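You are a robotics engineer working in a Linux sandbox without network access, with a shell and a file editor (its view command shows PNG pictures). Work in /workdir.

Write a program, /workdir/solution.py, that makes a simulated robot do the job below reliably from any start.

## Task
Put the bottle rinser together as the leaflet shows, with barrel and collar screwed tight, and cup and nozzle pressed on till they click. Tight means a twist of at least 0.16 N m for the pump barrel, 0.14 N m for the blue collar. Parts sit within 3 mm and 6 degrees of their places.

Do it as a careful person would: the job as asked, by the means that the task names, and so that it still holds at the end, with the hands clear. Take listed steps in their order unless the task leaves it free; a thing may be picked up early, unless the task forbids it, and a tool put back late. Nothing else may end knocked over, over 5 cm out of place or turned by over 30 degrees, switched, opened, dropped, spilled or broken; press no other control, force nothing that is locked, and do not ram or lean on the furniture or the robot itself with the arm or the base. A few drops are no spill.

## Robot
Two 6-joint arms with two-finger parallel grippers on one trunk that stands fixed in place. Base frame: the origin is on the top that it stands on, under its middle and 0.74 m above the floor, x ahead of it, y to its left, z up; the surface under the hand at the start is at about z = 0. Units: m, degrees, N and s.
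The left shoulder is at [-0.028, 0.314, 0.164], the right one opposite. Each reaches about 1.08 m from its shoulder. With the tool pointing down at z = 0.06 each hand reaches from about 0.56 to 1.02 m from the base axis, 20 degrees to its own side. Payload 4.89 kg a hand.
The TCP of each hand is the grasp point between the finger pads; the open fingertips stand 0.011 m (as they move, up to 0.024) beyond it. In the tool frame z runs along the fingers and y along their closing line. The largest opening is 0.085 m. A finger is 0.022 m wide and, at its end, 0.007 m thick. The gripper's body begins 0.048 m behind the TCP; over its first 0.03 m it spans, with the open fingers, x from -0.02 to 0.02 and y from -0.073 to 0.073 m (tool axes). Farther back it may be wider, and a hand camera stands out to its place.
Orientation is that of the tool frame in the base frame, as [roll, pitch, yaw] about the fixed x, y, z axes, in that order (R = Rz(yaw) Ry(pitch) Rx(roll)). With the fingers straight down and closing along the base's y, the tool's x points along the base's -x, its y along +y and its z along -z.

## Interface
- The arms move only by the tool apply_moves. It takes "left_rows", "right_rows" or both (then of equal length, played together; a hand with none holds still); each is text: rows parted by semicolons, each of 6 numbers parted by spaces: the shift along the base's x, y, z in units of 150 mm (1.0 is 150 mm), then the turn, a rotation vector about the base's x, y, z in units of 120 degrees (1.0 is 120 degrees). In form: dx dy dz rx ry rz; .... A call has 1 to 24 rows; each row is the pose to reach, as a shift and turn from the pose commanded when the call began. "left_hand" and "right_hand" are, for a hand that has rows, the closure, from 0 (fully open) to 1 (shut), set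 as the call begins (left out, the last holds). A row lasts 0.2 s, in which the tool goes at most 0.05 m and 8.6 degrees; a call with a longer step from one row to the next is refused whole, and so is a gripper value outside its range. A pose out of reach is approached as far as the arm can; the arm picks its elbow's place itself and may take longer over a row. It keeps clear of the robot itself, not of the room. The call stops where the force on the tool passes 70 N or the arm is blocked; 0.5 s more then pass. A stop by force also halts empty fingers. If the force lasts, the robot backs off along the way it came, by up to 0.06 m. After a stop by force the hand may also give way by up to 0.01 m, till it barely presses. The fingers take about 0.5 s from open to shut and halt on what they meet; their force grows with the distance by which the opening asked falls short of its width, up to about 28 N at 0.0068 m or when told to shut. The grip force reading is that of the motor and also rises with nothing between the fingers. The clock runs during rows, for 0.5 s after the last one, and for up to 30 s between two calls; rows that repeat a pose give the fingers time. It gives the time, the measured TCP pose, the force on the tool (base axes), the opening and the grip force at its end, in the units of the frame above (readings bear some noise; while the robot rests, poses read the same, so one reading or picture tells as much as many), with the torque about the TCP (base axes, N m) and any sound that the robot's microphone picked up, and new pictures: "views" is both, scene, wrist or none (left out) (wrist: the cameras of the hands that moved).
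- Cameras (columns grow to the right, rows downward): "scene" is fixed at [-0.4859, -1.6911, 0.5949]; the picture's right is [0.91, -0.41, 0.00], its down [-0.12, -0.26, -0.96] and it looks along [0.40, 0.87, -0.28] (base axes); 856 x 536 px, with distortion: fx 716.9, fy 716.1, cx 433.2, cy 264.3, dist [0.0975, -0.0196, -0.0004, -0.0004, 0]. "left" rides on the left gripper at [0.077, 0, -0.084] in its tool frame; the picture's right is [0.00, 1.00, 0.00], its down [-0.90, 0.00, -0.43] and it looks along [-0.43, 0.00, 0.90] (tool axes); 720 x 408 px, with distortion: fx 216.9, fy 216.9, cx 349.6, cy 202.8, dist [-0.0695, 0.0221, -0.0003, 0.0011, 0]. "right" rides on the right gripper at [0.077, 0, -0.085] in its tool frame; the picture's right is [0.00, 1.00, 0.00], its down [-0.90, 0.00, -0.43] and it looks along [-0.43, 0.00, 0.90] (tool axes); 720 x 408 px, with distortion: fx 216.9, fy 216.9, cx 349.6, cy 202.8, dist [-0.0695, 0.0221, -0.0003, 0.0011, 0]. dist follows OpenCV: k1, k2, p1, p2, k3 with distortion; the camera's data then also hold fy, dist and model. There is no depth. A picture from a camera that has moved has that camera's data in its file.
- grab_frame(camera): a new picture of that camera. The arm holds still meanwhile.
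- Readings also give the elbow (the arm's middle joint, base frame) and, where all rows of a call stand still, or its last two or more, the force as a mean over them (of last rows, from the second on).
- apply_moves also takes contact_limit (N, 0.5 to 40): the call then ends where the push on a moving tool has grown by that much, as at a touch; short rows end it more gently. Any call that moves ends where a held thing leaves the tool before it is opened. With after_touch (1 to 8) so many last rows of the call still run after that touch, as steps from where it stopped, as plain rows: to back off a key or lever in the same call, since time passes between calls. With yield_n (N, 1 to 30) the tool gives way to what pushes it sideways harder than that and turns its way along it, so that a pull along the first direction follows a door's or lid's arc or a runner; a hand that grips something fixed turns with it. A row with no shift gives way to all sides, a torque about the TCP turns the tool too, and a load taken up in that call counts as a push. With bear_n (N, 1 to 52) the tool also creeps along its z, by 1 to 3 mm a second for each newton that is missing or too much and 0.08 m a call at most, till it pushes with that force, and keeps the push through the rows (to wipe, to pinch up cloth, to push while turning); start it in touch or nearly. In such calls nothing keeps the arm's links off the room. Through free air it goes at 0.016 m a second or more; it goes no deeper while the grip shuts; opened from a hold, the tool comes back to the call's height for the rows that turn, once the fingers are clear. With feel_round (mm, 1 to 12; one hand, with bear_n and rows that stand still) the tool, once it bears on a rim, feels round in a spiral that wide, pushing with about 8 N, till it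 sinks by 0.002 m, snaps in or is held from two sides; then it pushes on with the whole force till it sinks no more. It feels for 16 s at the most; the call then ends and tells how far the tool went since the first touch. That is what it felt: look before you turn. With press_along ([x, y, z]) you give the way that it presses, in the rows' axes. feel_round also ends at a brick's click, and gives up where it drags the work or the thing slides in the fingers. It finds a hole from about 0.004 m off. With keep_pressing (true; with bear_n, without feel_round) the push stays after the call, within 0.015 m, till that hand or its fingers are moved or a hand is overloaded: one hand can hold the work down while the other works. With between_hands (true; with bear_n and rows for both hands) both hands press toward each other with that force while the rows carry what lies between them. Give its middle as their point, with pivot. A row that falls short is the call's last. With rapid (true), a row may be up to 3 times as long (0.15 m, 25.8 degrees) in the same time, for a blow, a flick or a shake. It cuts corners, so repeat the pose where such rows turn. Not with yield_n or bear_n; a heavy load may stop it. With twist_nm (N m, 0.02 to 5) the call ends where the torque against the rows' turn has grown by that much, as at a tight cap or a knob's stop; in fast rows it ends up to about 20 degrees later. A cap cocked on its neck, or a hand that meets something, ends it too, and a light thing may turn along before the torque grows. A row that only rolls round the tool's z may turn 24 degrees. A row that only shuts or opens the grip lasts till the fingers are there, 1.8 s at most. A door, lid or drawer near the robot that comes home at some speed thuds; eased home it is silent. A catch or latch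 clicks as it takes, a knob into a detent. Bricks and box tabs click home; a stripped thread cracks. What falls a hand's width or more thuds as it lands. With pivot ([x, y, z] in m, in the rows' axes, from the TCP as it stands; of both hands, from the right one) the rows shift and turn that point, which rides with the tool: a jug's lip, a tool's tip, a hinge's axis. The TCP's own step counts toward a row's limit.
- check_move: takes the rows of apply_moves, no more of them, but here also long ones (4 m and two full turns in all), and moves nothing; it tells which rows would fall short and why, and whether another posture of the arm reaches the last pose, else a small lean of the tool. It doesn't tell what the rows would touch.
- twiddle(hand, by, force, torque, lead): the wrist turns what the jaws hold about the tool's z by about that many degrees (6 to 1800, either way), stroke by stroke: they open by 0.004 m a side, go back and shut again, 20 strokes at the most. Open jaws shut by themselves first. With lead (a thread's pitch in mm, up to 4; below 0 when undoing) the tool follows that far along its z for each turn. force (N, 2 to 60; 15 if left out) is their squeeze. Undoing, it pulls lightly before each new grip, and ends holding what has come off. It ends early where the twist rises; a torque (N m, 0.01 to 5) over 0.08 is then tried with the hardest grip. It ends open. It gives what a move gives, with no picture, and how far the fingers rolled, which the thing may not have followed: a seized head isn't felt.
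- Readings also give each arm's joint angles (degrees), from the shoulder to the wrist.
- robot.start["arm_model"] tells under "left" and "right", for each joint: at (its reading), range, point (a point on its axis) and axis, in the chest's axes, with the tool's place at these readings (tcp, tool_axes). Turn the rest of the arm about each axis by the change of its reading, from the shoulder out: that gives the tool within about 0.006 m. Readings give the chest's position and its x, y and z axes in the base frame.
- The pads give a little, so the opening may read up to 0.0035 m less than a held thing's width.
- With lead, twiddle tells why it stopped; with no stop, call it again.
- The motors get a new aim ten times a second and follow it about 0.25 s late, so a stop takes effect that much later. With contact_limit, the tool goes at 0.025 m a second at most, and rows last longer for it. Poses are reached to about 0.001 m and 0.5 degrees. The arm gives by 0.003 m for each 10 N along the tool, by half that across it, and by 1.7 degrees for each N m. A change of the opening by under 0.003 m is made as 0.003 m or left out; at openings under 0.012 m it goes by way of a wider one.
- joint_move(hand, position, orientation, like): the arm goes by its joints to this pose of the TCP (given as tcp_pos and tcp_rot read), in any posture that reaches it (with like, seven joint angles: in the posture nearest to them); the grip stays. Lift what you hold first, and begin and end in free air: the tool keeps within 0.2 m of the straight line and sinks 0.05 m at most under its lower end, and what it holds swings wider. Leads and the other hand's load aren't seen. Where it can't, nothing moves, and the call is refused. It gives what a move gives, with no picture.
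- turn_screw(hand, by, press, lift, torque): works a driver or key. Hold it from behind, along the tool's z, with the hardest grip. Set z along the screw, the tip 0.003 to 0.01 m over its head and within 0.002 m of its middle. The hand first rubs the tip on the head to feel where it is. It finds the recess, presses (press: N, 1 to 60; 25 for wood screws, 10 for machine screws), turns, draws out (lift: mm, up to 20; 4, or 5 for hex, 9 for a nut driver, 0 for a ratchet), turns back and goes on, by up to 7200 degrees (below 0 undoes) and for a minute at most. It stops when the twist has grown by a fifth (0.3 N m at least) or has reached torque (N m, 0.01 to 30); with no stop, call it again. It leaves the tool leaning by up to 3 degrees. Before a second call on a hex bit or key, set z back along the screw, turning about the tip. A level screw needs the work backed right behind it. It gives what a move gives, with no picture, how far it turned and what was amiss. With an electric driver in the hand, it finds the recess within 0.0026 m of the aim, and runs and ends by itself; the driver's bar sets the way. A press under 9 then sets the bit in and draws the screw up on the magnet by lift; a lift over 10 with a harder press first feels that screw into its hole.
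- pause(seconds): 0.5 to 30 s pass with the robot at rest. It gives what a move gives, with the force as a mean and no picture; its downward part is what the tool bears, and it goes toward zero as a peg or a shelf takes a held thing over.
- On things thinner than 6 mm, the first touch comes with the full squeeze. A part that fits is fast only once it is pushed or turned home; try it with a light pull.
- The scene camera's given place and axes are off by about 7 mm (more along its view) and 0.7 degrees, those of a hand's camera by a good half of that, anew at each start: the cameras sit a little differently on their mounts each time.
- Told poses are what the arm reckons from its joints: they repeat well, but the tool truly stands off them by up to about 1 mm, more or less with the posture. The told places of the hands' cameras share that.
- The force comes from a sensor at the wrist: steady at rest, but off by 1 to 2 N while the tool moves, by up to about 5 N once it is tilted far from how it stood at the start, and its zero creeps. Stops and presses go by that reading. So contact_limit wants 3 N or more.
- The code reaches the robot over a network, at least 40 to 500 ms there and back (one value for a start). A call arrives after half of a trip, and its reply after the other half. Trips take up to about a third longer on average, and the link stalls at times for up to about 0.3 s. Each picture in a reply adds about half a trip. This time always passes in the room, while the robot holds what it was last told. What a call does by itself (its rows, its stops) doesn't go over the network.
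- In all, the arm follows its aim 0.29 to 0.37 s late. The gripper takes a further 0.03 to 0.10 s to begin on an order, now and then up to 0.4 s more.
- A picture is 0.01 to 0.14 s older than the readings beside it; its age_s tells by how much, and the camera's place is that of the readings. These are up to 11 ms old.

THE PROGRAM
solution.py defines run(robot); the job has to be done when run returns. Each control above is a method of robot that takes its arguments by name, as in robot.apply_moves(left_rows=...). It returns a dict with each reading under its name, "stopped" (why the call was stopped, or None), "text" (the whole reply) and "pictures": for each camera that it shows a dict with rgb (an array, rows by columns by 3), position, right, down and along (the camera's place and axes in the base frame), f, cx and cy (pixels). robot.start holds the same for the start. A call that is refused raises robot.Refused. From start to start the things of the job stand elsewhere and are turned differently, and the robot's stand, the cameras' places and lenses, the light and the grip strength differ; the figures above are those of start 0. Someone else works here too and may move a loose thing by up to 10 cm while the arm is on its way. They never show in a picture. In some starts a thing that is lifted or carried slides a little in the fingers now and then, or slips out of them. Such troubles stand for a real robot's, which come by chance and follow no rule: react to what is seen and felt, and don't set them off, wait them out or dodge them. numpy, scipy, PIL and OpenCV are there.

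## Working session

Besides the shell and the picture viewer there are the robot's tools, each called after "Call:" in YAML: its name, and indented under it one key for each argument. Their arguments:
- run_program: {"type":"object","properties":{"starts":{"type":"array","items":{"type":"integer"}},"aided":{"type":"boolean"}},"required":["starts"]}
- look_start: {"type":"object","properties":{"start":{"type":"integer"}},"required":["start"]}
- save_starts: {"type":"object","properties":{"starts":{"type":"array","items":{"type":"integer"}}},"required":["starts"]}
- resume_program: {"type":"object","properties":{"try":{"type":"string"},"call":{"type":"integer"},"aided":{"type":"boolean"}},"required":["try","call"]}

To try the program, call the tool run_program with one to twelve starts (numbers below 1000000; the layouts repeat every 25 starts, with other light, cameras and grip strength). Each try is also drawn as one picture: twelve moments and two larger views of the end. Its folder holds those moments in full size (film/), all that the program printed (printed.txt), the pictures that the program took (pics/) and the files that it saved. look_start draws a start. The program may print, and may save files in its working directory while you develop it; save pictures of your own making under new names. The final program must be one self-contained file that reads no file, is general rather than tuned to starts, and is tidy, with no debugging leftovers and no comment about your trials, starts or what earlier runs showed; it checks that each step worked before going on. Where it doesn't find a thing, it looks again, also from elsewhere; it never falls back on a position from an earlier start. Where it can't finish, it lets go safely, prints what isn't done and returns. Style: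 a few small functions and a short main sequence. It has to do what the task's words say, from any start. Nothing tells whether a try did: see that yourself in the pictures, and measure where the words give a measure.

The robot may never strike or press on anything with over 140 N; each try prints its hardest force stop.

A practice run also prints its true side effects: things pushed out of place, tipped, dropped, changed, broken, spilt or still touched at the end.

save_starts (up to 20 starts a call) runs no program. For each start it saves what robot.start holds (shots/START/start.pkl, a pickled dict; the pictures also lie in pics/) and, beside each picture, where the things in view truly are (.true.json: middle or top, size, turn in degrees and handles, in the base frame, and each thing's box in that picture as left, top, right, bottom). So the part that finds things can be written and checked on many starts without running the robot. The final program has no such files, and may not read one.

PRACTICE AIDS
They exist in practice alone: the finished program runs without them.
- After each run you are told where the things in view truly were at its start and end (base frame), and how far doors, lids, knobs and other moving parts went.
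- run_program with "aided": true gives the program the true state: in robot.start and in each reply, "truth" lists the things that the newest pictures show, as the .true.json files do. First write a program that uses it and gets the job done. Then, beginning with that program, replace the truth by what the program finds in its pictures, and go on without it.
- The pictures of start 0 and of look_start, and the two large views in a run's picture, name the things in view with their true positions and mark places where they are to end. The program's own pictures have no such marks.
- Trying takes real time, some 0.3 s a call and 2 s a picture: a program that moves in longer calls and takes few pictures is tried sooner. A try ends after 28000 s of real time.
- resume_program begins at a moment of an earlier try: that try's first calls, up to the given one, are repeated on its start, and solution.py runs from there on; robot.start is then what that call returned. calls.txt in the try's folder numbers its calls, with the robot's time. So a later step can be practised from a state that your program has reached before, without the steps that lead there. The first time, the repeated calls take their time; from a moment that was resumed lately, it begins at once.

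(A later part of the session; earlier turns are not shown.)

View /tmp/lay.png

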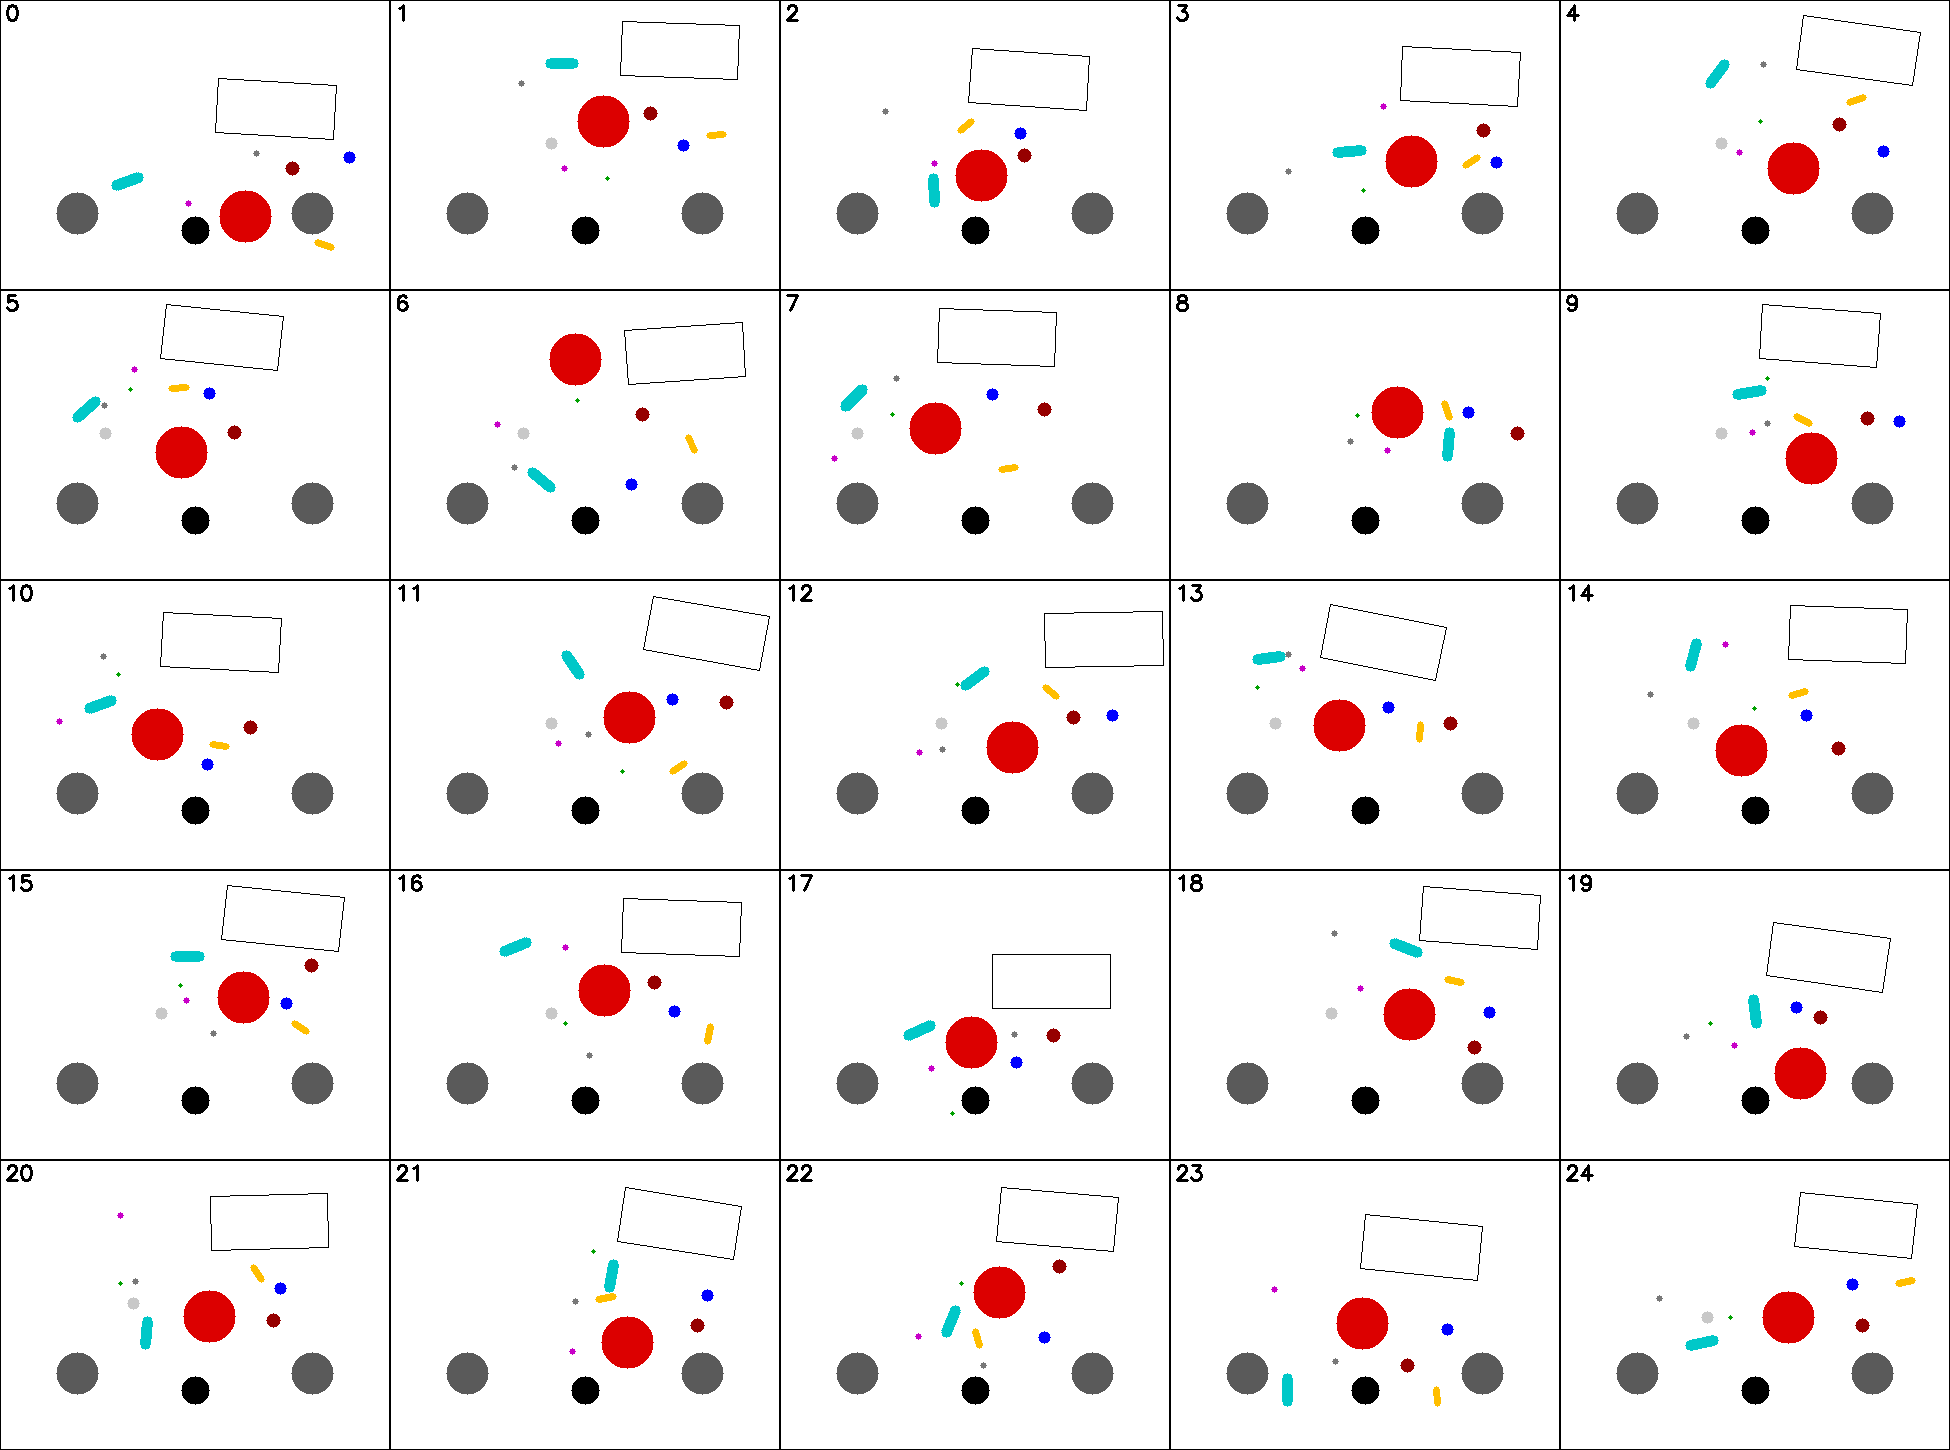

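View /tmp/w.png

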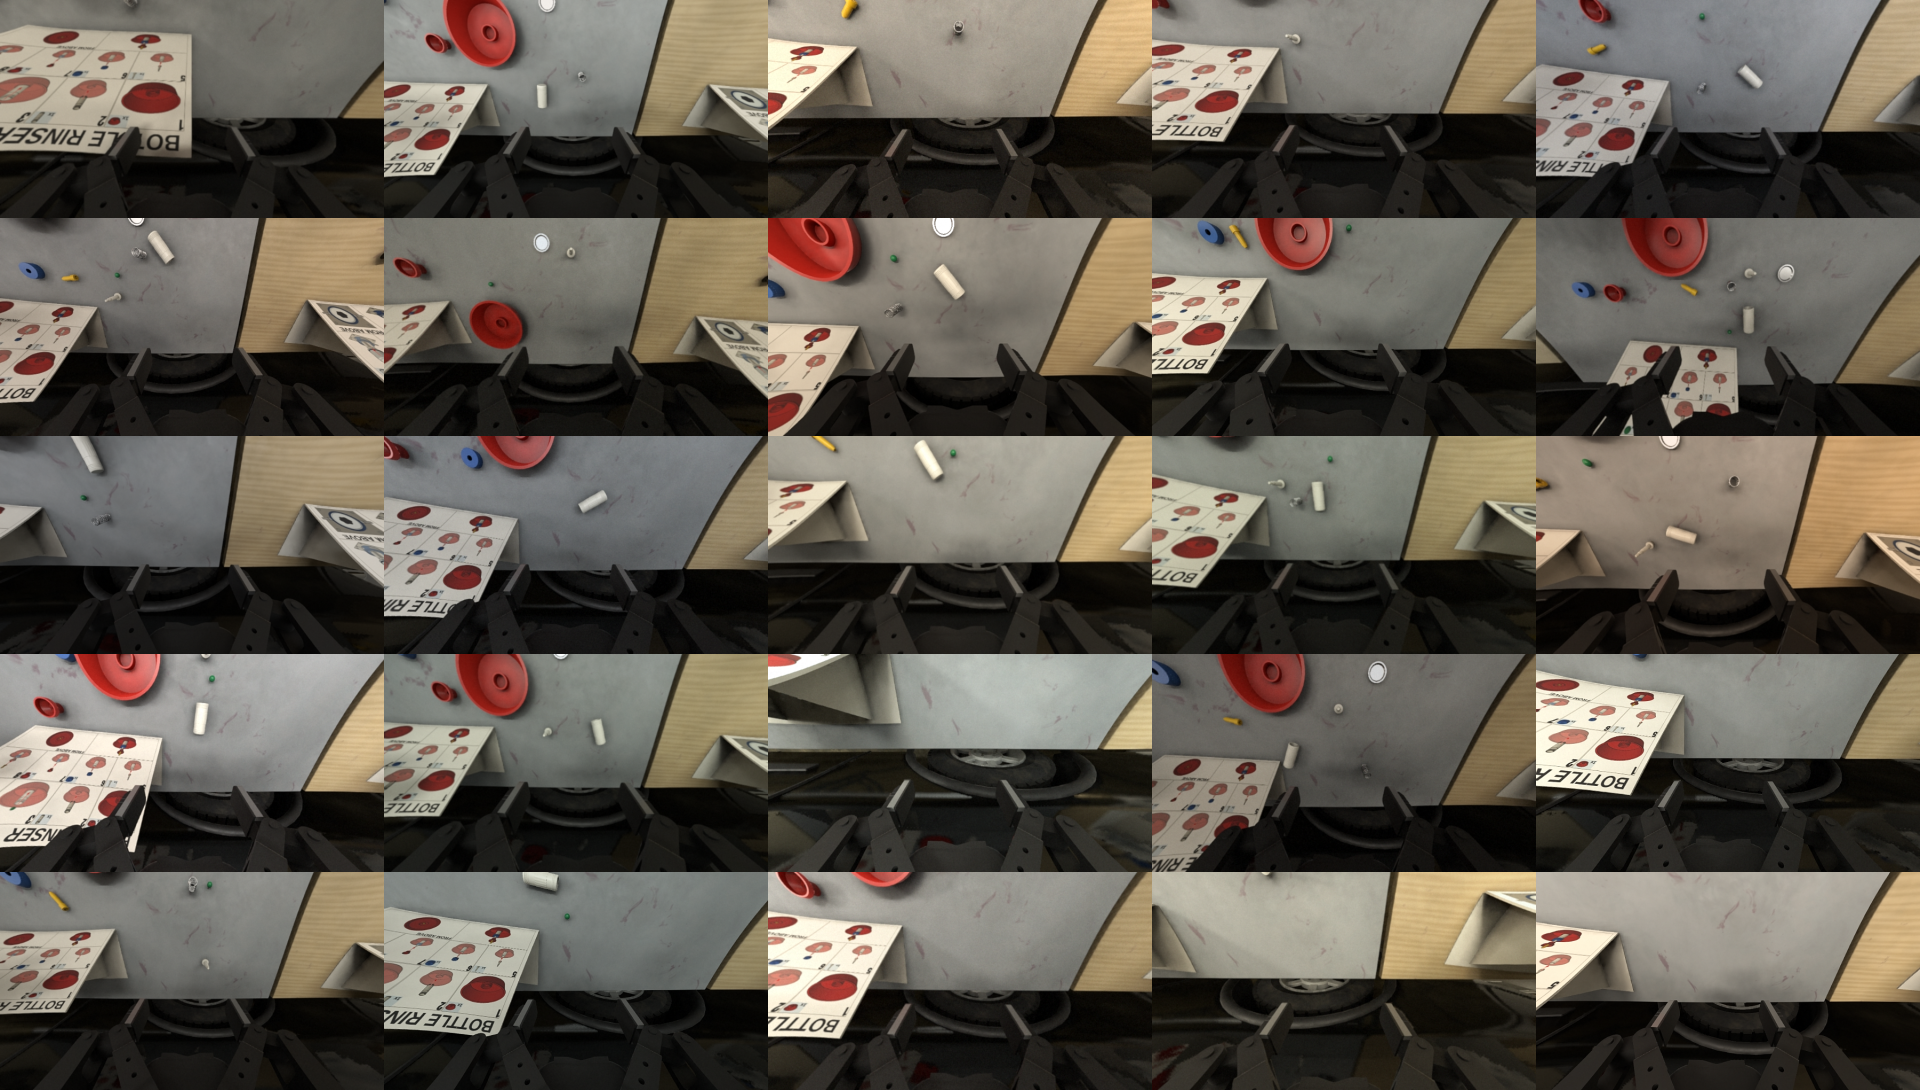

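```bash
cd /workdir; cat > dev/xlib.py <<'E'
"""Experiment helpers (development only)."""
import numpy as np, pickle, os, time
from scipy.spatial.transform import Rotation as Rot
DOWN=np.diag([-1.,1,-1])
def rv(v): return Rot.from_rotvec(np.asarray(v,float)).as_matrix()
def Rz(a): return rv([0,0,np.radians(a)])
def Ry(a): return rv([0,np.radians(a),0])
def Rx(a): return rv([np.radians(a),0,0])
def tool(yaw=0,tilt=0): return Rz(yaw)@Ry(tilt)@DOWN
class X:
    def __init__(s,robot,tag='v'):
        s.r=robot; s.last=robot.start; s.n=0; s.tag=tag
        s.cmd={h:s.pose(h) for h in('left','right')}
        s.truth={}
        s.note(robot.start)
    def pose(s,h,d=None):
        d=d or s.last
        return np.array(d[h+'_tcp_pos']),Rot.from_euler('xyz',d[h+'_tcp_rot'],degrees=True).as_matrix()
    def note(s,d):
        if 'left_tcp_pos' in d: s.last=d
        t=d.get('truth')
        if t:
            for th in (t['things'] if isinstance(t,dict) else t): s.truth[th['name']]=th
        return d
    def show(s,h,label='',d=None):
        d=d or s.last
        extra=[l for l in d['text'].split('\n') if not l.startswith(('left_','right_','chest','t:','pictures'))]
        print(label,'t',d['t'],d[h+'_tcp_pos'],d[h+'_tcp_rot'],'F',d[h+'_wrist_force'],'T',d[h+'_ft_torque'],'w',d[h+'_width'],d[h+'_grip_force'],extra)
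    def rows(s,h,poses):
        p0,R0=s.cmd[h]
        return '; '.join(' '.join('%.6f'%v for v in np.r_[(p-p0)/.15,Rot.from_matrix(R@R0.T).as_rotvec(degrees=True)/120]) for p,R in poses)
    def play(s,h,poses,grip=None,**kw):
        for i in range(0,len(poses),24):
            ch=poses[i:i+24]
            a={h+'_rows':s.rows(h,ch)}
            if grip is not None: a[h+'_hand']=grip
            d=s.note(s.r.apply_moves(**a,**kw))
            s.cmd[h]=ch[-1]
            if d['stopped'] or any(k in kw for k in('bear_n','yield_n')):
                s.cmd[h]=s.pose(h)
                if d['stopped']: print('STOP',d['stopped']); break
        return d
    def line(s,h,p=None,R=None,step=.04,ang=8,hold=0,**kw):
        p0,R0=s.cmd[h]; p=p0 if p is None else np.array(p,float); R=R0 if R is None else R
        w=Rot.from_matrix(R@R0.T).as_rotvec()
        n=int(max(1,np.ceil(np.linalg.norm(p-p0)/step),np.ceil(np.degrees(np.linalg.norm(w))/ang)))
        return s.play(h,[(p0+(p-p0)*k/n,rv(w*k/n)@R0) for k in range(1,n+1)]+[(p,R)]*hold,**kw)
    def by(s,h,d,**kw): return s.line(h,s.cmd[h][0]+np.array(d),**kw)
    def grip(s,h,c,n=3): return s.play(h,[s.cmd[h]]*n,grip=c)
    def snap(s,h,name=''):
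        d=s.r.grab_frame(camera=h); s.note(d)
        s.n+=1
        rec=dict(d['pictures'][h]); rec['truth']=dict(s.truth); rec['cam']=h
        rec['read']={k:v for k,v in s.last.items() if k not in('pictures','truth','arm_model')}
        pickle.dump(rec,open(f'{s.tag}{s.n:03d}_{name}.pkl','wb'))
        return d
    def tr(s,*names):
        for n in names:
            for k,t in s.truth.items():
                if n in k: print('    ',k,{a:b for a,b in t.items() if a not in('name','box','size')})
E
cat > solution.py <<'E'
import sys,os
sys.path.insert(0,'/workdir/dev')
from xlib import *
def run(robot):
    print(os.getcwd())
    x=X(robot)
    print(robot.start.keys()); print(robot.start['truth'])
    L='left'
    d=x.line(L,[.35,.15,.35],tool(0,0)); print(d.keys()); print(d['text'])
    d=x.snap(L,'over'); print(d.keys()); print(d['text']); print(d.get('truth'))
    def look(target,dist,yaw,tilt,name,h=L):
        R=tool(yaw,tilt)
        al=R@np.array([-.2,0,.98]); cam=np.array(target)-al*dist
        p=cam-R@np.array([.077,0,-.084])
        print(name,p,robot.check_move(**{h+'_rows':x.rows(h,[(p,R)])})['text'])
        x.line(h,p,R); x.snap(h,name)
    T=lambda n:[t['centre'] for k,t in x.truth.items() if n in k][0]
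    look(T('basin'),.17,0,0,'basin0')
    look(T('basin'),.2,30,25,'basin1')
    look(T('barrel'),.16,0,0,'barrel')
    look(T('spring'),.15,0,0,'spring')
    look(T('plunger'),.16,0,0,'plunger')
    x.line(L,[.3,.25,.3],tool(0,0))
    x.grip(L,.5); x.show(L); x.snap(L,'half')
    x.grip(L,.75); x.show(L); x.snap(L,'q')
    x.grip(L,1); x.show(L); x.snap(L,'shut')
    x.snap('right','other'); x.snap('scene','scene')
E
```

```text
(no output)
```

Call:
run_program:
  starts: [1]
  aided: true

```text
start 1: the program ran to its end; ended at 29 s after 26 calls; force stops 0; side effects: none; picture: runs/004_start1/film.png
truly, at the start (base frame, m): rinser basin middle [0.386, -0.066, 0.026], turned 178.0 degrees; valve ball middle [0.185, -0.08, 0.008], turned -160.0 degrees; pump spring middle [0.522, 0.227, 0.03], turned 178.0 degrees; pump plunger middle [0.219, 0.074, 0.041], turned 151.0 degrees; pump barrel middle [0.596, 0.082, 0.017], turned -90.0 degrees; blue collar middle [0.301, -0.351, 0.01], turned 51.0 degrees; neck cup middle [0.415, -0.235, 0.018], turned -14.0 degrees; spray nozzle middle [0.339, -0.47, 0.008], turned 93.0 degrees; leaflet middle [0.642, -0.339, 0.133], turned -92.0 degrees; little dish middle [0.31, 0.12, 0.004], turned -90.0 degrees
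truly, at the end (base frame, m): rinser basin middle [0.386, -0.066, 0.026], turned 178.0 degrees; valve ball middle [0.185, -0.08, 0.008], turned -160.0 degrees; pump spring middle [0.522, 0.227, 0.03], turned 178.0 degrees; pump plunger middle [0.219, 0.074, 0.041], turned 151.0 degrees; pump barrel middle [0.596, 0.082, 0.017], turned -90.0 degrees; blue collar middle [0.301, -0.351, 0.01], turned 51.0 degrees; neck cup middle [0.415, -0.235, 0.018], turned -14.0 degrees; spray nozzle middle [0.339, -0.47, 0.008], turned 93.0 degrees; leaflet middle [0.642, -0.339, 0.133], turned -92.0 degrees; little dish middle [0.31, 0.12, 0.004], turned -90.0 degrees
8, 90.0, 8.3]
right_elbow: [0.0488, -0.415, 0.5889]
left joints allow a turn about the tool's z of: [190.0, -150.0]
chest position: [-0.0, -0.0, 0.164]
chest axes: [[1.0, 0.0001, 0.0], [-0.0001, 1.0, 0.0], [0.0, 0.0, 1.0]]
dict_keys(['stopped', 'text', 'taken', 'truth', 'pictures'])
taken
[{'name': 'rinser basin', 'centre': [0.386, -0.066, 0.026], 'size': [0.19, 0.19, 0.052], 'yaw': 178.0, 'tilt': 0, 'foot_top_z': [0.0, 0.052]}, {'name': 'valve ball', 'centre': [0.185, -0.08, 0.008], 'size': [0.016, 0.016, 0.016], 'yaw': -160.0, 'tilt': 0, 'foot_top_z': [0.0, 0.016]}, {'name': 'pump spring', 'centre': [0.522, 0.227, 0.03], 'size': [0.024, 0.024, 0.06], 'yaw': 178.0, 'tilt': 0, 'foot_top_z': [0.0, 0.06]}, {'name': 'pump plunger', 'centre': [0.219, 0.074, 0.041], 'size': [0.025, 0.025, 0.082], 'yaw': 151.0, 'tilt': 0, 'foot_top_z': [0.0, 0.082]}, {'name': 'pump barrel', 'centre': [0.596, 0.082, 0.017], 'size': [0.034, 0.034, 0.085], 'yaw': -90.0, 'tilt': 90, 'foot_top_z': [0.0, 0.034]}, {'name': 'blue collar', 'centre': [0.301, -0.351, 0.01], 'size': [0.046, 0.046, 0.02], 'yaw': 51.0, 'tilt': 0, 'foot_top_z': [0.0, 0.02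]}, {'name': 'neck cup', 'centre': [0.415, -0.235, 0.018], 'size': [0.052, 0.052, 0.036], 'yaw': -14.0, 'tilt': 0, 'foot_top_z': [0.0, 0.036]}, {'name': 'spray nozzle', 'centre': [0.339, -0.47, 0.008], 'size': [0.019, 0.019, 0.052], 'yaw': 93.0, 'tilt': 95, 'foot_top_z': [-0.003, 0.02]}, {'name': 'leaflet', 'centre': [0.642, -0.339, 0.133], 'size': [0.42, 0.193, 0.265], 'yaw': -92.0, 'tilt': 0, 'foot_top_z': [0.0, 0.265]}, {'name': 'little dish', 'centre': [0.31, 0.12, 0.004], 'size': [0.048, 0.048, 0.007], 'yaw': -90.0, 'tilt': 0, 'foot_top_z': [0.0, 0.007]}]
basin0 [ 0.429  -0.066   0.1086] every row is in reach
basin1 [ 0.45603256 -0.02556668  0.1118696 ] every row is in reach
barrel [0.641  0.082  0.0898] every row is in reach
spring [0.569 0.227 0.093] every row is in reach
plunger [0.264  0.074  0.1138] every row is in reach
 t 22.8 [0.2997, 0.2498, 0.3001] [-180.0, -0.1, 180.0] F [0.3, -0.2, -0.1] T [0.02, 0.05, 0.0] w 0.0429 0.1 ["left joints allow a turn about the tool's z of: [180.0, -160.0]"]
 t 25.1 [0.2997, 0.2498, 0.3] [-180.0, -0.1, 180.0] F [0.3, -0.3, -0.1] T [0.05, 0.05, 0.01] w 0.0208 0.0 ["left joints allow a turn about the tool's z of: [180.0, -160.0]"]
 t 27.4 [0.2997, 0.2498, 0.3] [-180.0, -0.1, 180.0] F [0.1, -0.3, -0.2] T [0.04, 0.03, 0.01] w 0.0 25.7 ["left joints allow a turn about the tool's z of: [180.0, -160.0]"]
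```

```bash
cd /workdir; ls runs/004_start1 runs/004_start1/pics; head -c 600 runs/004_start1/printed.txt; echo; cat runs/004_start1/calls.txt | cut -c1-150 | head -12
cat > dev/mont.py <<'E'
import sys,glob,pickle,cv2,numpy as np
# usage: mont.py out cols scale crop(x0,y0,x1,y1|-) files...
out,cols,sc,crop=sys.argv[1],int(sys.argv[2]),float(sys.argv[3]),sys.argv[4]
ims=[]
for f in sys.argv[5:]:
    im=pickle.load(open(f,'rb'))['rgb'][:,:,::-1].copy() if f.endswith('pkl') else cv2.imread(f)
    if crop!='-':
        a=list(map(int,crop.split(','))); im=im[a[1]:a[3],a[0]:a[2]]
    im=cv2.resize(im,None,fx=sc,fy=sc,interpolation=cv2.INTER_CUBIC if sc>1 else cv2.INTER_AREA)
    if ims and im.shape!=ims[0].shape: im=cv2.resize(im,ims[0].shape[1::-1],interpolation=cv2.INTER_AREA)
    cv2.putText(im,f.split('/')[-1][:-4],(4,14),0,.5,(0,255,255),1); ims.append(im)
while len(ims)%cols: ims.append(ims[0]*0)
cv2.imwrite(out,np.vstack([np.hstack(ims[i:i+cols]) for i in range(0,len(ims),cols)]))
E
python3 dev/mont.py /tmp/a.png 2 1 - $(ls runs/004_start1/v*.pkl | head -10)
```

```text
runs/004_start1:
calls.txt
film
film.png
pics
printed.txt
solution.py
v001_over.pkl
v002_basin0.pkl
v003_basin1.pkl
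v004_barrel.pkl
v005_spring.pkl
v006_plunger.pkl
v007_half.pkl
v008_q.pkl
v009_shut.pkl
v010_other.pkl
v011_scene.pkl

runs/004_start1/pics:
000_left.json
000_left.png
000_right.json
000_right.png
000_scene.json
000_scene.png
002_left.json
002_left.png
006_left.json
006_left.png
009_left.json
009_left.png
013_left.json
013_left.png
016_left.json
016_left.png
020_left.json
020_left.png
023_left.json
023_left.png
026_left.json
026_left.png
028_left.json
028_left.png
029_right.json
029_right.png
031_scene.json
031_scene.png
/workdir/runs/004_start1
dict_keys(['stopped', 'text', 't', 'left_tcp_pos', 'left_tcp_rot', 'left_wrist_force', 'left_ft_torque', 'left_width', 'left_grip_force', 'left_joint angles', 'left_elbow', 'right_tcp_pos', 'right_tcp_rot', 'right_wrist_force', 'right_ft_torque', 'right_width', 'right_grip_force', 'right_joint angles', 'right_elbow', 'chest position', 'chest axes', 'truth', 'pictures', 'arm_model'])
[{'name': 'rinser basin', 'centre': [0.386, -0.066, 0.026], 'size': [0.19, 0.19, 0.052], 'yaw': 178.0, 'tilt': 0, 'foot_top_z': [0.0, 0.052]}, {'name': 'valve ball', 'centre': [0.185, -0.08
1 1.8 s apply_moves
2 2.2 s grab_frame
3 2.7 s check_move
4 5.5 s apply_moves
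5 5.8 s grab_frame
6 6.4 s check_move
7 8.4 s apply_moves
8 8.8 s grab_frame
9 9.4 s check_move
10 11.6 s apply_moves
11 11.9 s grab_frame
12 12.5 s check_move
```

View /tmp/a.png

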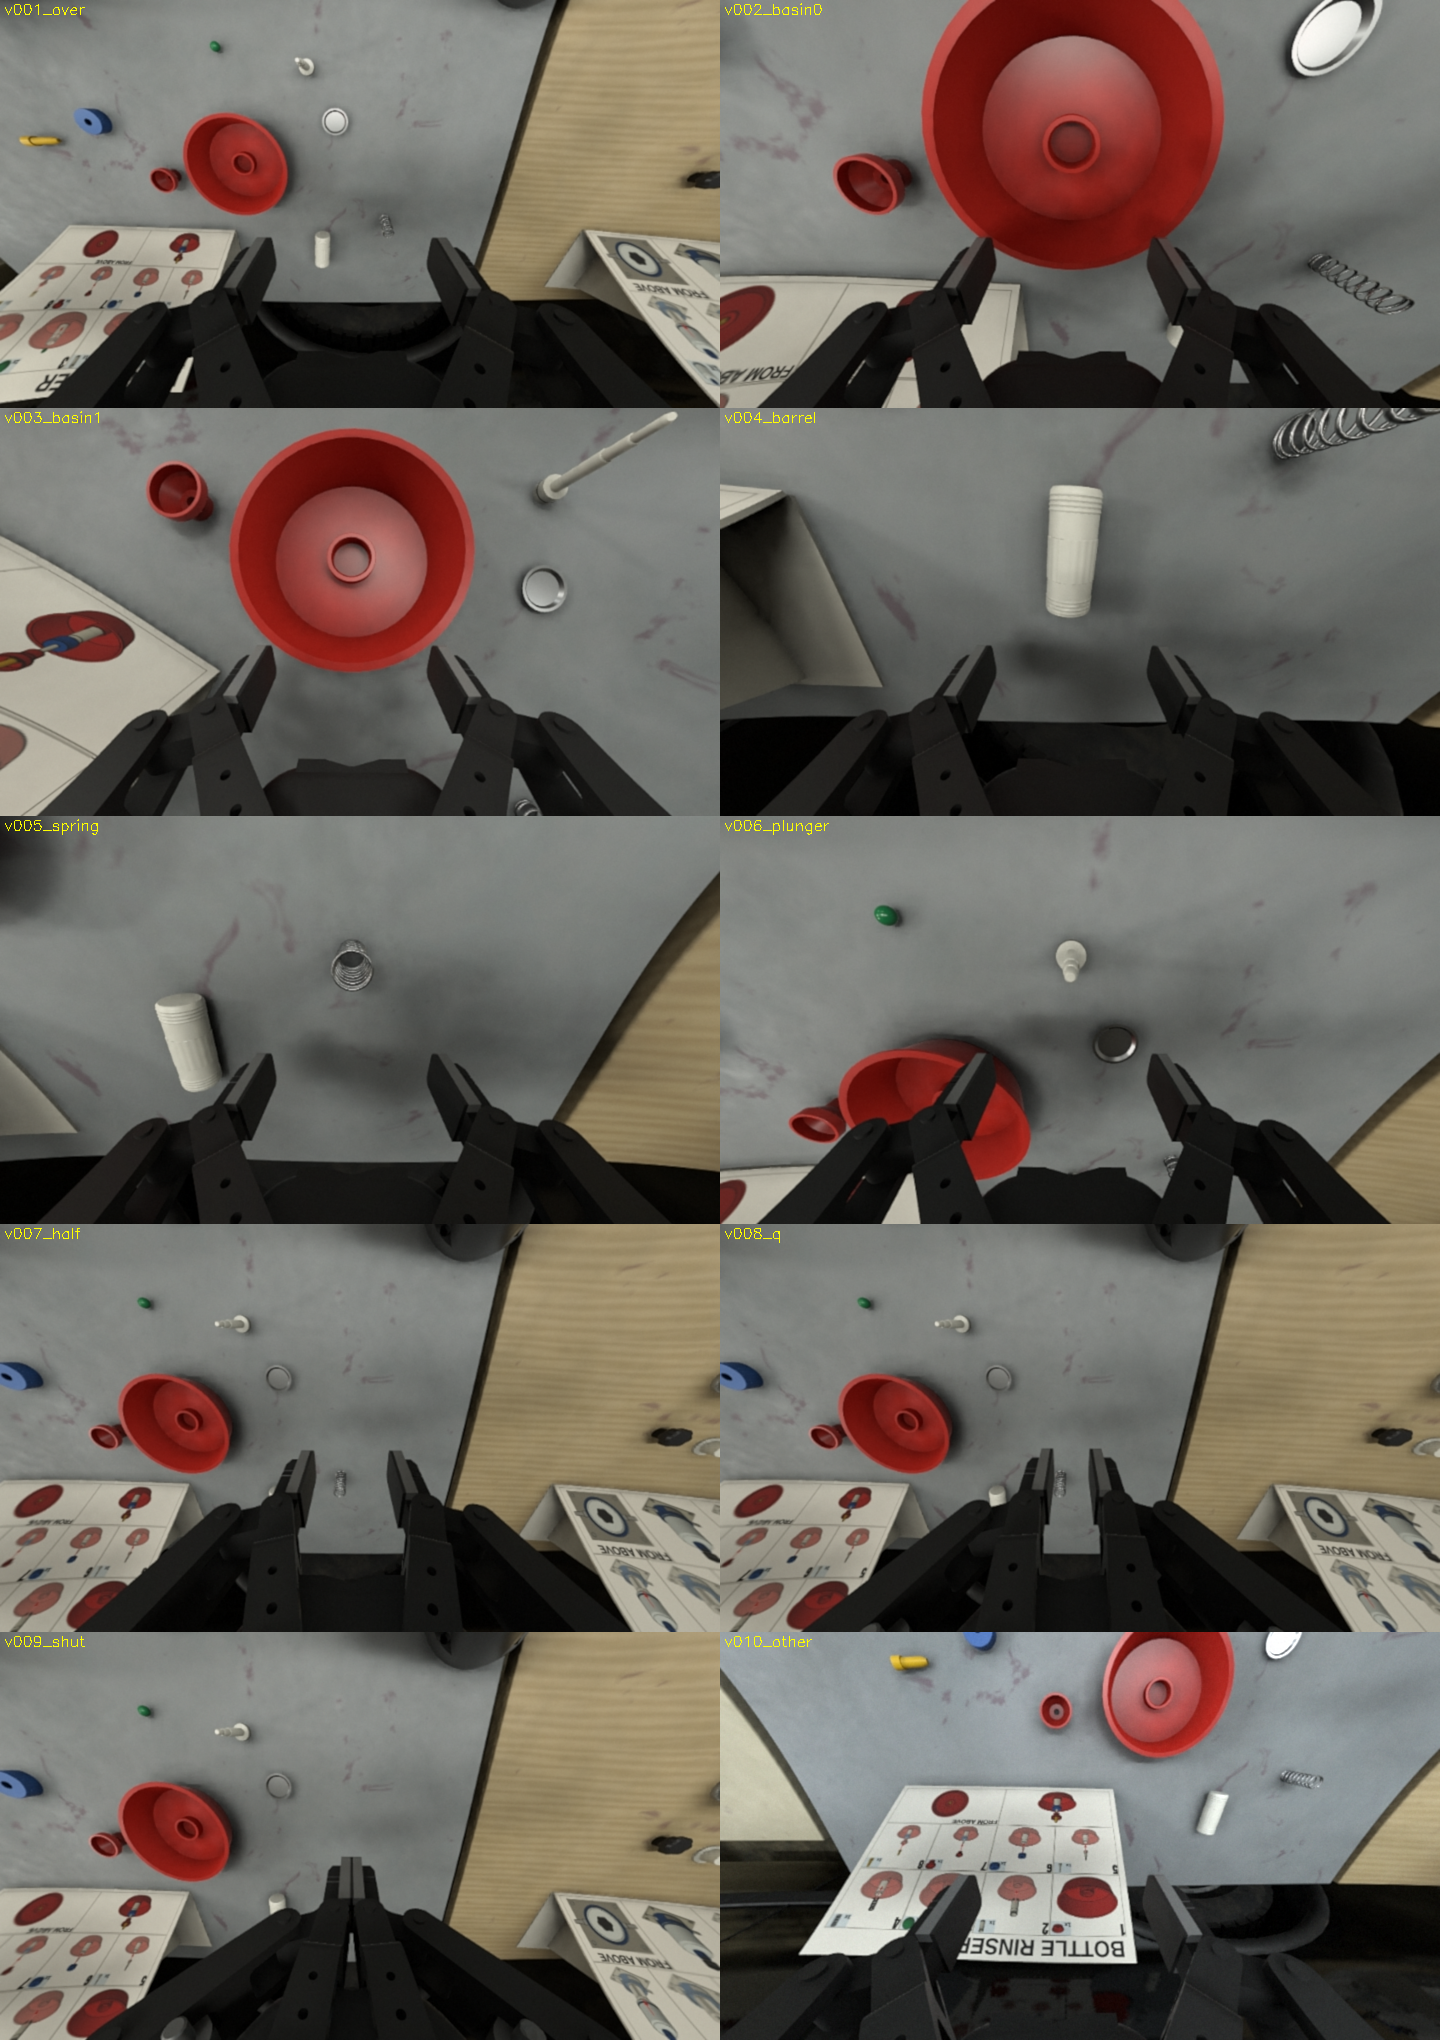

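```bash
cd /workdir; cat > solution.py <<'E'
import sys,os
sys.path.insert(0,'/workdir/dev')
from xlib import *
def run(robot):
    x=X(robot); L='left'; Rr='right'
    # observer
    x.line(Rr,[.36,-.3,.3]); x.line(Rr,[.386,-.23,.2],tool(90,-25))
    R=tool(0,50)   # tool z leans to -x, camera (tool +x) ...
    print(R)
    R=Ry(50)@tool(180,0); print(R)
    x.line(L,[.55,.1,.25],tool(-90,0)); x.line(L,[.62,.082,.12],tool(-179,0))
    x.line(L,[.606,.082,.08],R,grip=.3); x.show(L); x.snap(L,'pre')
    x.line(L,[.606,.082,.027],step=.02); x.show(L)
    x.grip(L,1); x.show(L,'grip'); x.snap(L,'grip')
    x.by(L,[0,0,.12]); x.show(L,'lift')
    x.line(L,[.5,.1,.15],Ry(-90)@R); x.show(L,'turned'); x.snap(L,'turned'); x.tr('barrel')
    x.line(L,[.5,.1,.07]); 
    x.line(L,[.5,.1,.04],contact_limit=4,step=.004); x.show(L,'down'); x.snap(L,'down'); x.tr('barrel')
    x.grip(L,.3); x.line(L,[.47,.1,.12]); x.snap(L,'let'); x.tr('barrel')
    c=np.array(x.truth['pump barrel']['centre'])
    x.line(L,[c[0],c[1],.14],tool(-90,0)); x.line(L,[c[0],c[1],.078],step=.02)
    x.grip(L,1); x.show(L,'grip2'); x.snap(L,'grip2'); x.tr('barrel')
    x.by(L,[0,0,.08]); x.line(L,[.386,-.066,.158],tool(0,0)); x.line(L,[.386,-.066,.11]); x.snap(L,'above'); x.snap(Rr,'above'); x.tr('barrel','basin')
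    x.line(L,[.386,-.066,.07],contact_limit=4,step=.002); x.show(L,'touch'); x.snap(L,'touch'); x.snap(Rr,'touch'); x.tr('barrel','basin')
    for k in range(4):
        x.line(L,None,Rz(-30)@x.cmd[L][1],bear_n=8,twist_nm=.25); x.show(L,'turn'); x.snap(Rr,'turn'); x.tr('barrel','basin')
E
```

```text
(no output)
```

Call:
run_program:
  starts: [1]
  aided: true

```text
start 1: the program ran to its end; ended at 61 s after 38 calls; force stops 0; side effects: rinser barrel is still touched; picture: runs/005_start1/film.png
truly, at the start (base frame, m): rinser basin middle [0.386, -0.066, 0.026], turned 178.0 degrees; valve ball middle [0.185, -0.08, 0.008], turned -160.0 degrees; pump spring middle [0.522, 0.227, 0.03], turned 178.0 degrees; pump plunger middle [0.219, 0.074, 0.041], turned 151.0 degrees; pump barrel middle [0.596, 0.082, 0.017], turned -90.0 degrees; blue collar middle [0.301, -0.351, 0.01], turned 51.0 degrees; neck cup middle [0.415, -0.235, 0.018], turned -14.0 degrees; spray nozzle middle [0.339, -0.47, 0.008], turned 93.0 degrees; leaflet middle [0.642, -0.339, 0.133], turned -92.0 degrees; little dish middle [0.31, 0.12, 0.004], turned -90.0 degrees
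truly, at the end (base frame, m): rinser basin middle [0.386, -0.067, 0.026], turned 178.0 degrees; valve ball middle [0.185, -0.08, 0.008], turned -160.0 degrees; pump spring middle [0.522, 0.227, 0.03], turned 178.0 degrees; pump plunger middle [0.219, 0.074, 0.041], turned 151.0 degrees; pump barrel middle [0.386, -0.067, 0.056], turned 149.0 degrees; blue collar middle [0.301, -0.351, 0.01], turned 51.0 degrees; neck cup middle [0.415, -0.235, 0.018], turned -14.0 degrees; spray nozzle middle [0.339, -0.47, 0.008], turned 93.0 degrees; little dish middle [0.31, 0.12, 0.004], turned -90.0 degrees; leaflet middle [0.642, -0.339, 0.133], turned -92.0 degrees
mp barrel {'centre': [0.386, -0.066, 0.074], 'yaw': -91.0, 'tilt': 0, 'foot_top_z': [0.032, 0.117]}
     rinser basin {'centre': [0.386, -0.066, 0.026], 'yaw': 178.0, 'tilt': 0, 'foot_top_z': [0.0, 0.052]}
STOP stopped in row 11 (left hand): the force on the tool changed by as much as was asked; the commanded pose now lies on the row's line, as far along as the tool got
touch t 50.3 [0.3854, -0.0663, 0.092] [179.9, 0.3, 179.9] F [0.7, -0.8, 0.9] T [0.16, 0.13, -0.01] w 0.0341 31.6 ["left joints allow a turn about the tool's z of: [210.0, -130.0]", "stopped in row 11 (left hand): the force on the tool changed by as much as was asked; the commanded pose now lies on the row's line, as far along as the tool got"]
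     pump barrel {'centre': [0.386, -0.066, 0.057], 'yaw': -91.0, 'tilt': 0, 'foot_top_z': [0.014, 0.099]}
     rinser basin {'centre': [0.386, -0.067, 0.026], 'yaw': 178.0, 'tilt': 0, 'foot_top_z': [0.0, 0.052]}
turn t 53.1 [0.3855, -0.0661, 0.0916] [179.9, 0.3, 150.2] F [-1.3, 1.1, 7.5] T [0.25, -0.03, 0.05] w 0.0341 31.4 ["left joints allow a turn about the tool's z of: [180.0, -160.0]"]
     pump barrel {'centre': [0.386, -0.067, 0.056], 'yaw': -121.0, 'tilt': 0, 'foot_top_z': [0.014, 0.099]}
     rinser basin {'centre': [0.386, -0.067, 0.026], 'yaw': 178.0, 'tilt': 0, 'foot_top_z': [0.0, 0.052]}
turn t 55.5 [0.3859, -0.0661, 0.0913] [179.9, 0.3, 120.2] F [-1.0, 1.6, 7.4] T [0.04, 0.09, 0.04] w 0.0341 31.7 ["left joints allow a turn about the tool's z of: [150.0, -190.0]"]
     pump barrel {'centre': [0.386, -0.067, 0.056], 'yaw': -151.0, 'tilt': 0, 'foot_top_z': [0.014, 0.099]}
     rinser basin {'centre': [0.386, -0.067, 0.026], 'yaw': 178.0, 'tilt': 0, 'foot_top_z': [0.0, 0.052]}
turn t 57.8 [0.3861, -0.066, 0.091] [179.8, 0.3, 90.3] F [2.1, -0.4, 7.0] T [0.07, 0.1, 0.03] w 0.0341 31.8 ["left joints allow a turn about the tool's z of: [120.0, -220.0]"]
     pump barrel {'centre': [0.386, -0.067, 0.056], 'yaw': 179.0, 'tilt': 0, 'foot_top_z': [0.013, 0.098]}
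     rinser basin {'centre': [0.386, -0.067, 0.026], 'yaw': 178.0, 'tilt': 0, 'foot_top_z': [0.0, 0.052]}
turn t 60.1 [0.3864, -0.066, 0.0908] [179.8, 0.3, 60.4] F [2.2, -0.6, 6.3] T [0.06, 0.14, 0.03] w 0.0341 31.8 ["left joints allow a turn about the tool's z of: [90.0, -250.0]"]
     pump barrel {'centre': [0.386, -0.067, 0.056], 'yaw': 149.0, 'tilt': 0, 'foot_top_z': [0.013, 0.098]}
     rinser basin {'centre': [0.386, -0.067, 0.026], 'yaw': 178.0, 'tilt': 0, 'foot_top_z': [0.0, 0.052]}
```

```bash
cd /workdir; head -24 runs/005_start1/printed.txt | cut -c1-220; python3 dev/mont.py /tmp/a.png 3 1.3 130,40,580,380 $(ls runs/005_start1/v*.pkl | head -12)
```

```text
[[-0.64278761  0.         -0.76604444]
 [ 0.          1.          0.        ]
 [ 0.76604444  0.         -0.64278761]]
[[ 6.42787610e-01 -7.87187789e-17 -7.66044443e-01]
 [-1.22464680e-16 -1.00000000e+00  0.00000000e+00]
 [-7.66044443e-01  9.38133875e-17 -6.42787610e-01]]
 t 14.2 [0.6056, 0.0814, 0.0805] [179.9, 49.6, 0.1] F [-3.7, 1.8, 2.8] T [-0.16, -0.72, 0.23] w 0.0593 0.1 ["left joints allow a turn about the tool's z of: [0.0, -340.0]"]
 t 16.3 [0.6057, 0.0818, 0.0269] [179.9, 50.0, 0.1] F [-3.8, 1.8, 2.7] T [-0.16, -0.72, 0.24] w 0.0593 0.0 ["left joints allow a turn about the tool's z of: [0.0, -340.0]"]
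grip t 18.3 [0.6057, 0.0818, 0.0272] [180.0, 49.9, 0.1] F [-3.7, 1.6, 3.1] T [-0.15, -0.72, 0.22] w 0.0343 31.7 ["left joints allow a turn about the tool's z of: [0.0, -340.0]"]
lift t 20.4 [0.6059, 0.0816, 0.1476] [180.0, 49.9, 0.2] F [-4.3, 1.7, 2.0] T [-0.14, -0.72, 0.22] w 0.0341 32.1 ["left joints allow a turn about the tool's z of: [0.0, -340.0]"]
turned t 23.8 [0.5006, 0.1002, 0.1502] [-179.9, -40.3, -0.1] F [3.4, 0.6, -1.3] T [-0.09, 0.32, -0.07] w 0.0341 31.9 ["left joints allow a turn about the tool's z of: [20.0, -330.0]"]
     pump barrel {'centre': [0.511, 0.1, 0.14], 'yaw': 179.0, 'tilt': 1, 'foot_top_z': [0.097, 0.182]}
STOP stopped in row 7 (left hand): the force on the tool changed by as much as was asked; the commanded pose now lies on the row's line, as far along as the tool got
down t 27.9 [0.5006, 0.1, 0.0534] [-179.9, -40.2, -0.2] F [3.4, 0.6, -0.8] T [-0.14, 0.31, -0.08] w 0.0341 32.3 ["left joints allow a turn about the tool's z of: [20.0, -330.0]", "stopped in row 7 (left hand): the force 
     pump barrel {'centre': [0.511, 0.1, 0.043], 'yaw': 179.0, 'tilt': 1, 'foot_top_z': [0.0, 0.086]}
     pump barrel {'centre': [0.511, 0.101, 0.043], 'yaw': 179.0, 'tilt': 0, 'foot_top_z': [0.0, 0.085]}
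grip2 t 39.6 [0.5109, 0.1011, 0.0776] [-179.9, 0.2, 90.1] F [0.0, 0.0, 1.4] T [0.01, 0.04, 0.01] w 0.0341 31.8 ["left joints allow a turn about the tool's z of: [100.0, -240.0]"]
     pump barrel {'centre': [0.51, 0.101, 0.043], 'yaw': 179.0, 'tilt': 0, 'foot_top_z': [0.0, 0.085]}
     pump barrel {'centre': [0.386, -0.066, 0.074], 'yaw': -91.0, 'tilt': 0, 'foot_top_z': [0.032, 0.117]}
     rinser basin {'centre': [0.386, -0.066, 0.026], 'yaw': 178.0, 'tilt': 0, 'foot_top_z': [0.0, 0.052]}
STOP stopped in row 11 (left hand): the force on the tool changed by as much as was asked; the commanded pose now lies on the row's line, as far along as the tool got
touch t 50.3 [0.3854, -0.0663, 0.092] [179.9, 0.3, 179.9] F [0.7, -0.8, 0.9] T [0.16, 0.13, -0.01] w 0.0341 31.6 ["left joints allow a turn about the tool's z of: [210.0, -130.0]", "stopped in row 11 (left hand): the for
     pump barrel {'centre': [0.386, -0.066, 0.057], 'yaw': -91.0, 'tilt': 0, 'foot_top_z': [0.014, 0.099]}
     rinser basin {'centre': [0.386, -0.067, 0.026], 'yaw': 178.0, 'tilt': 0, 'foot_top_z': [0.0, 0.052]}
```

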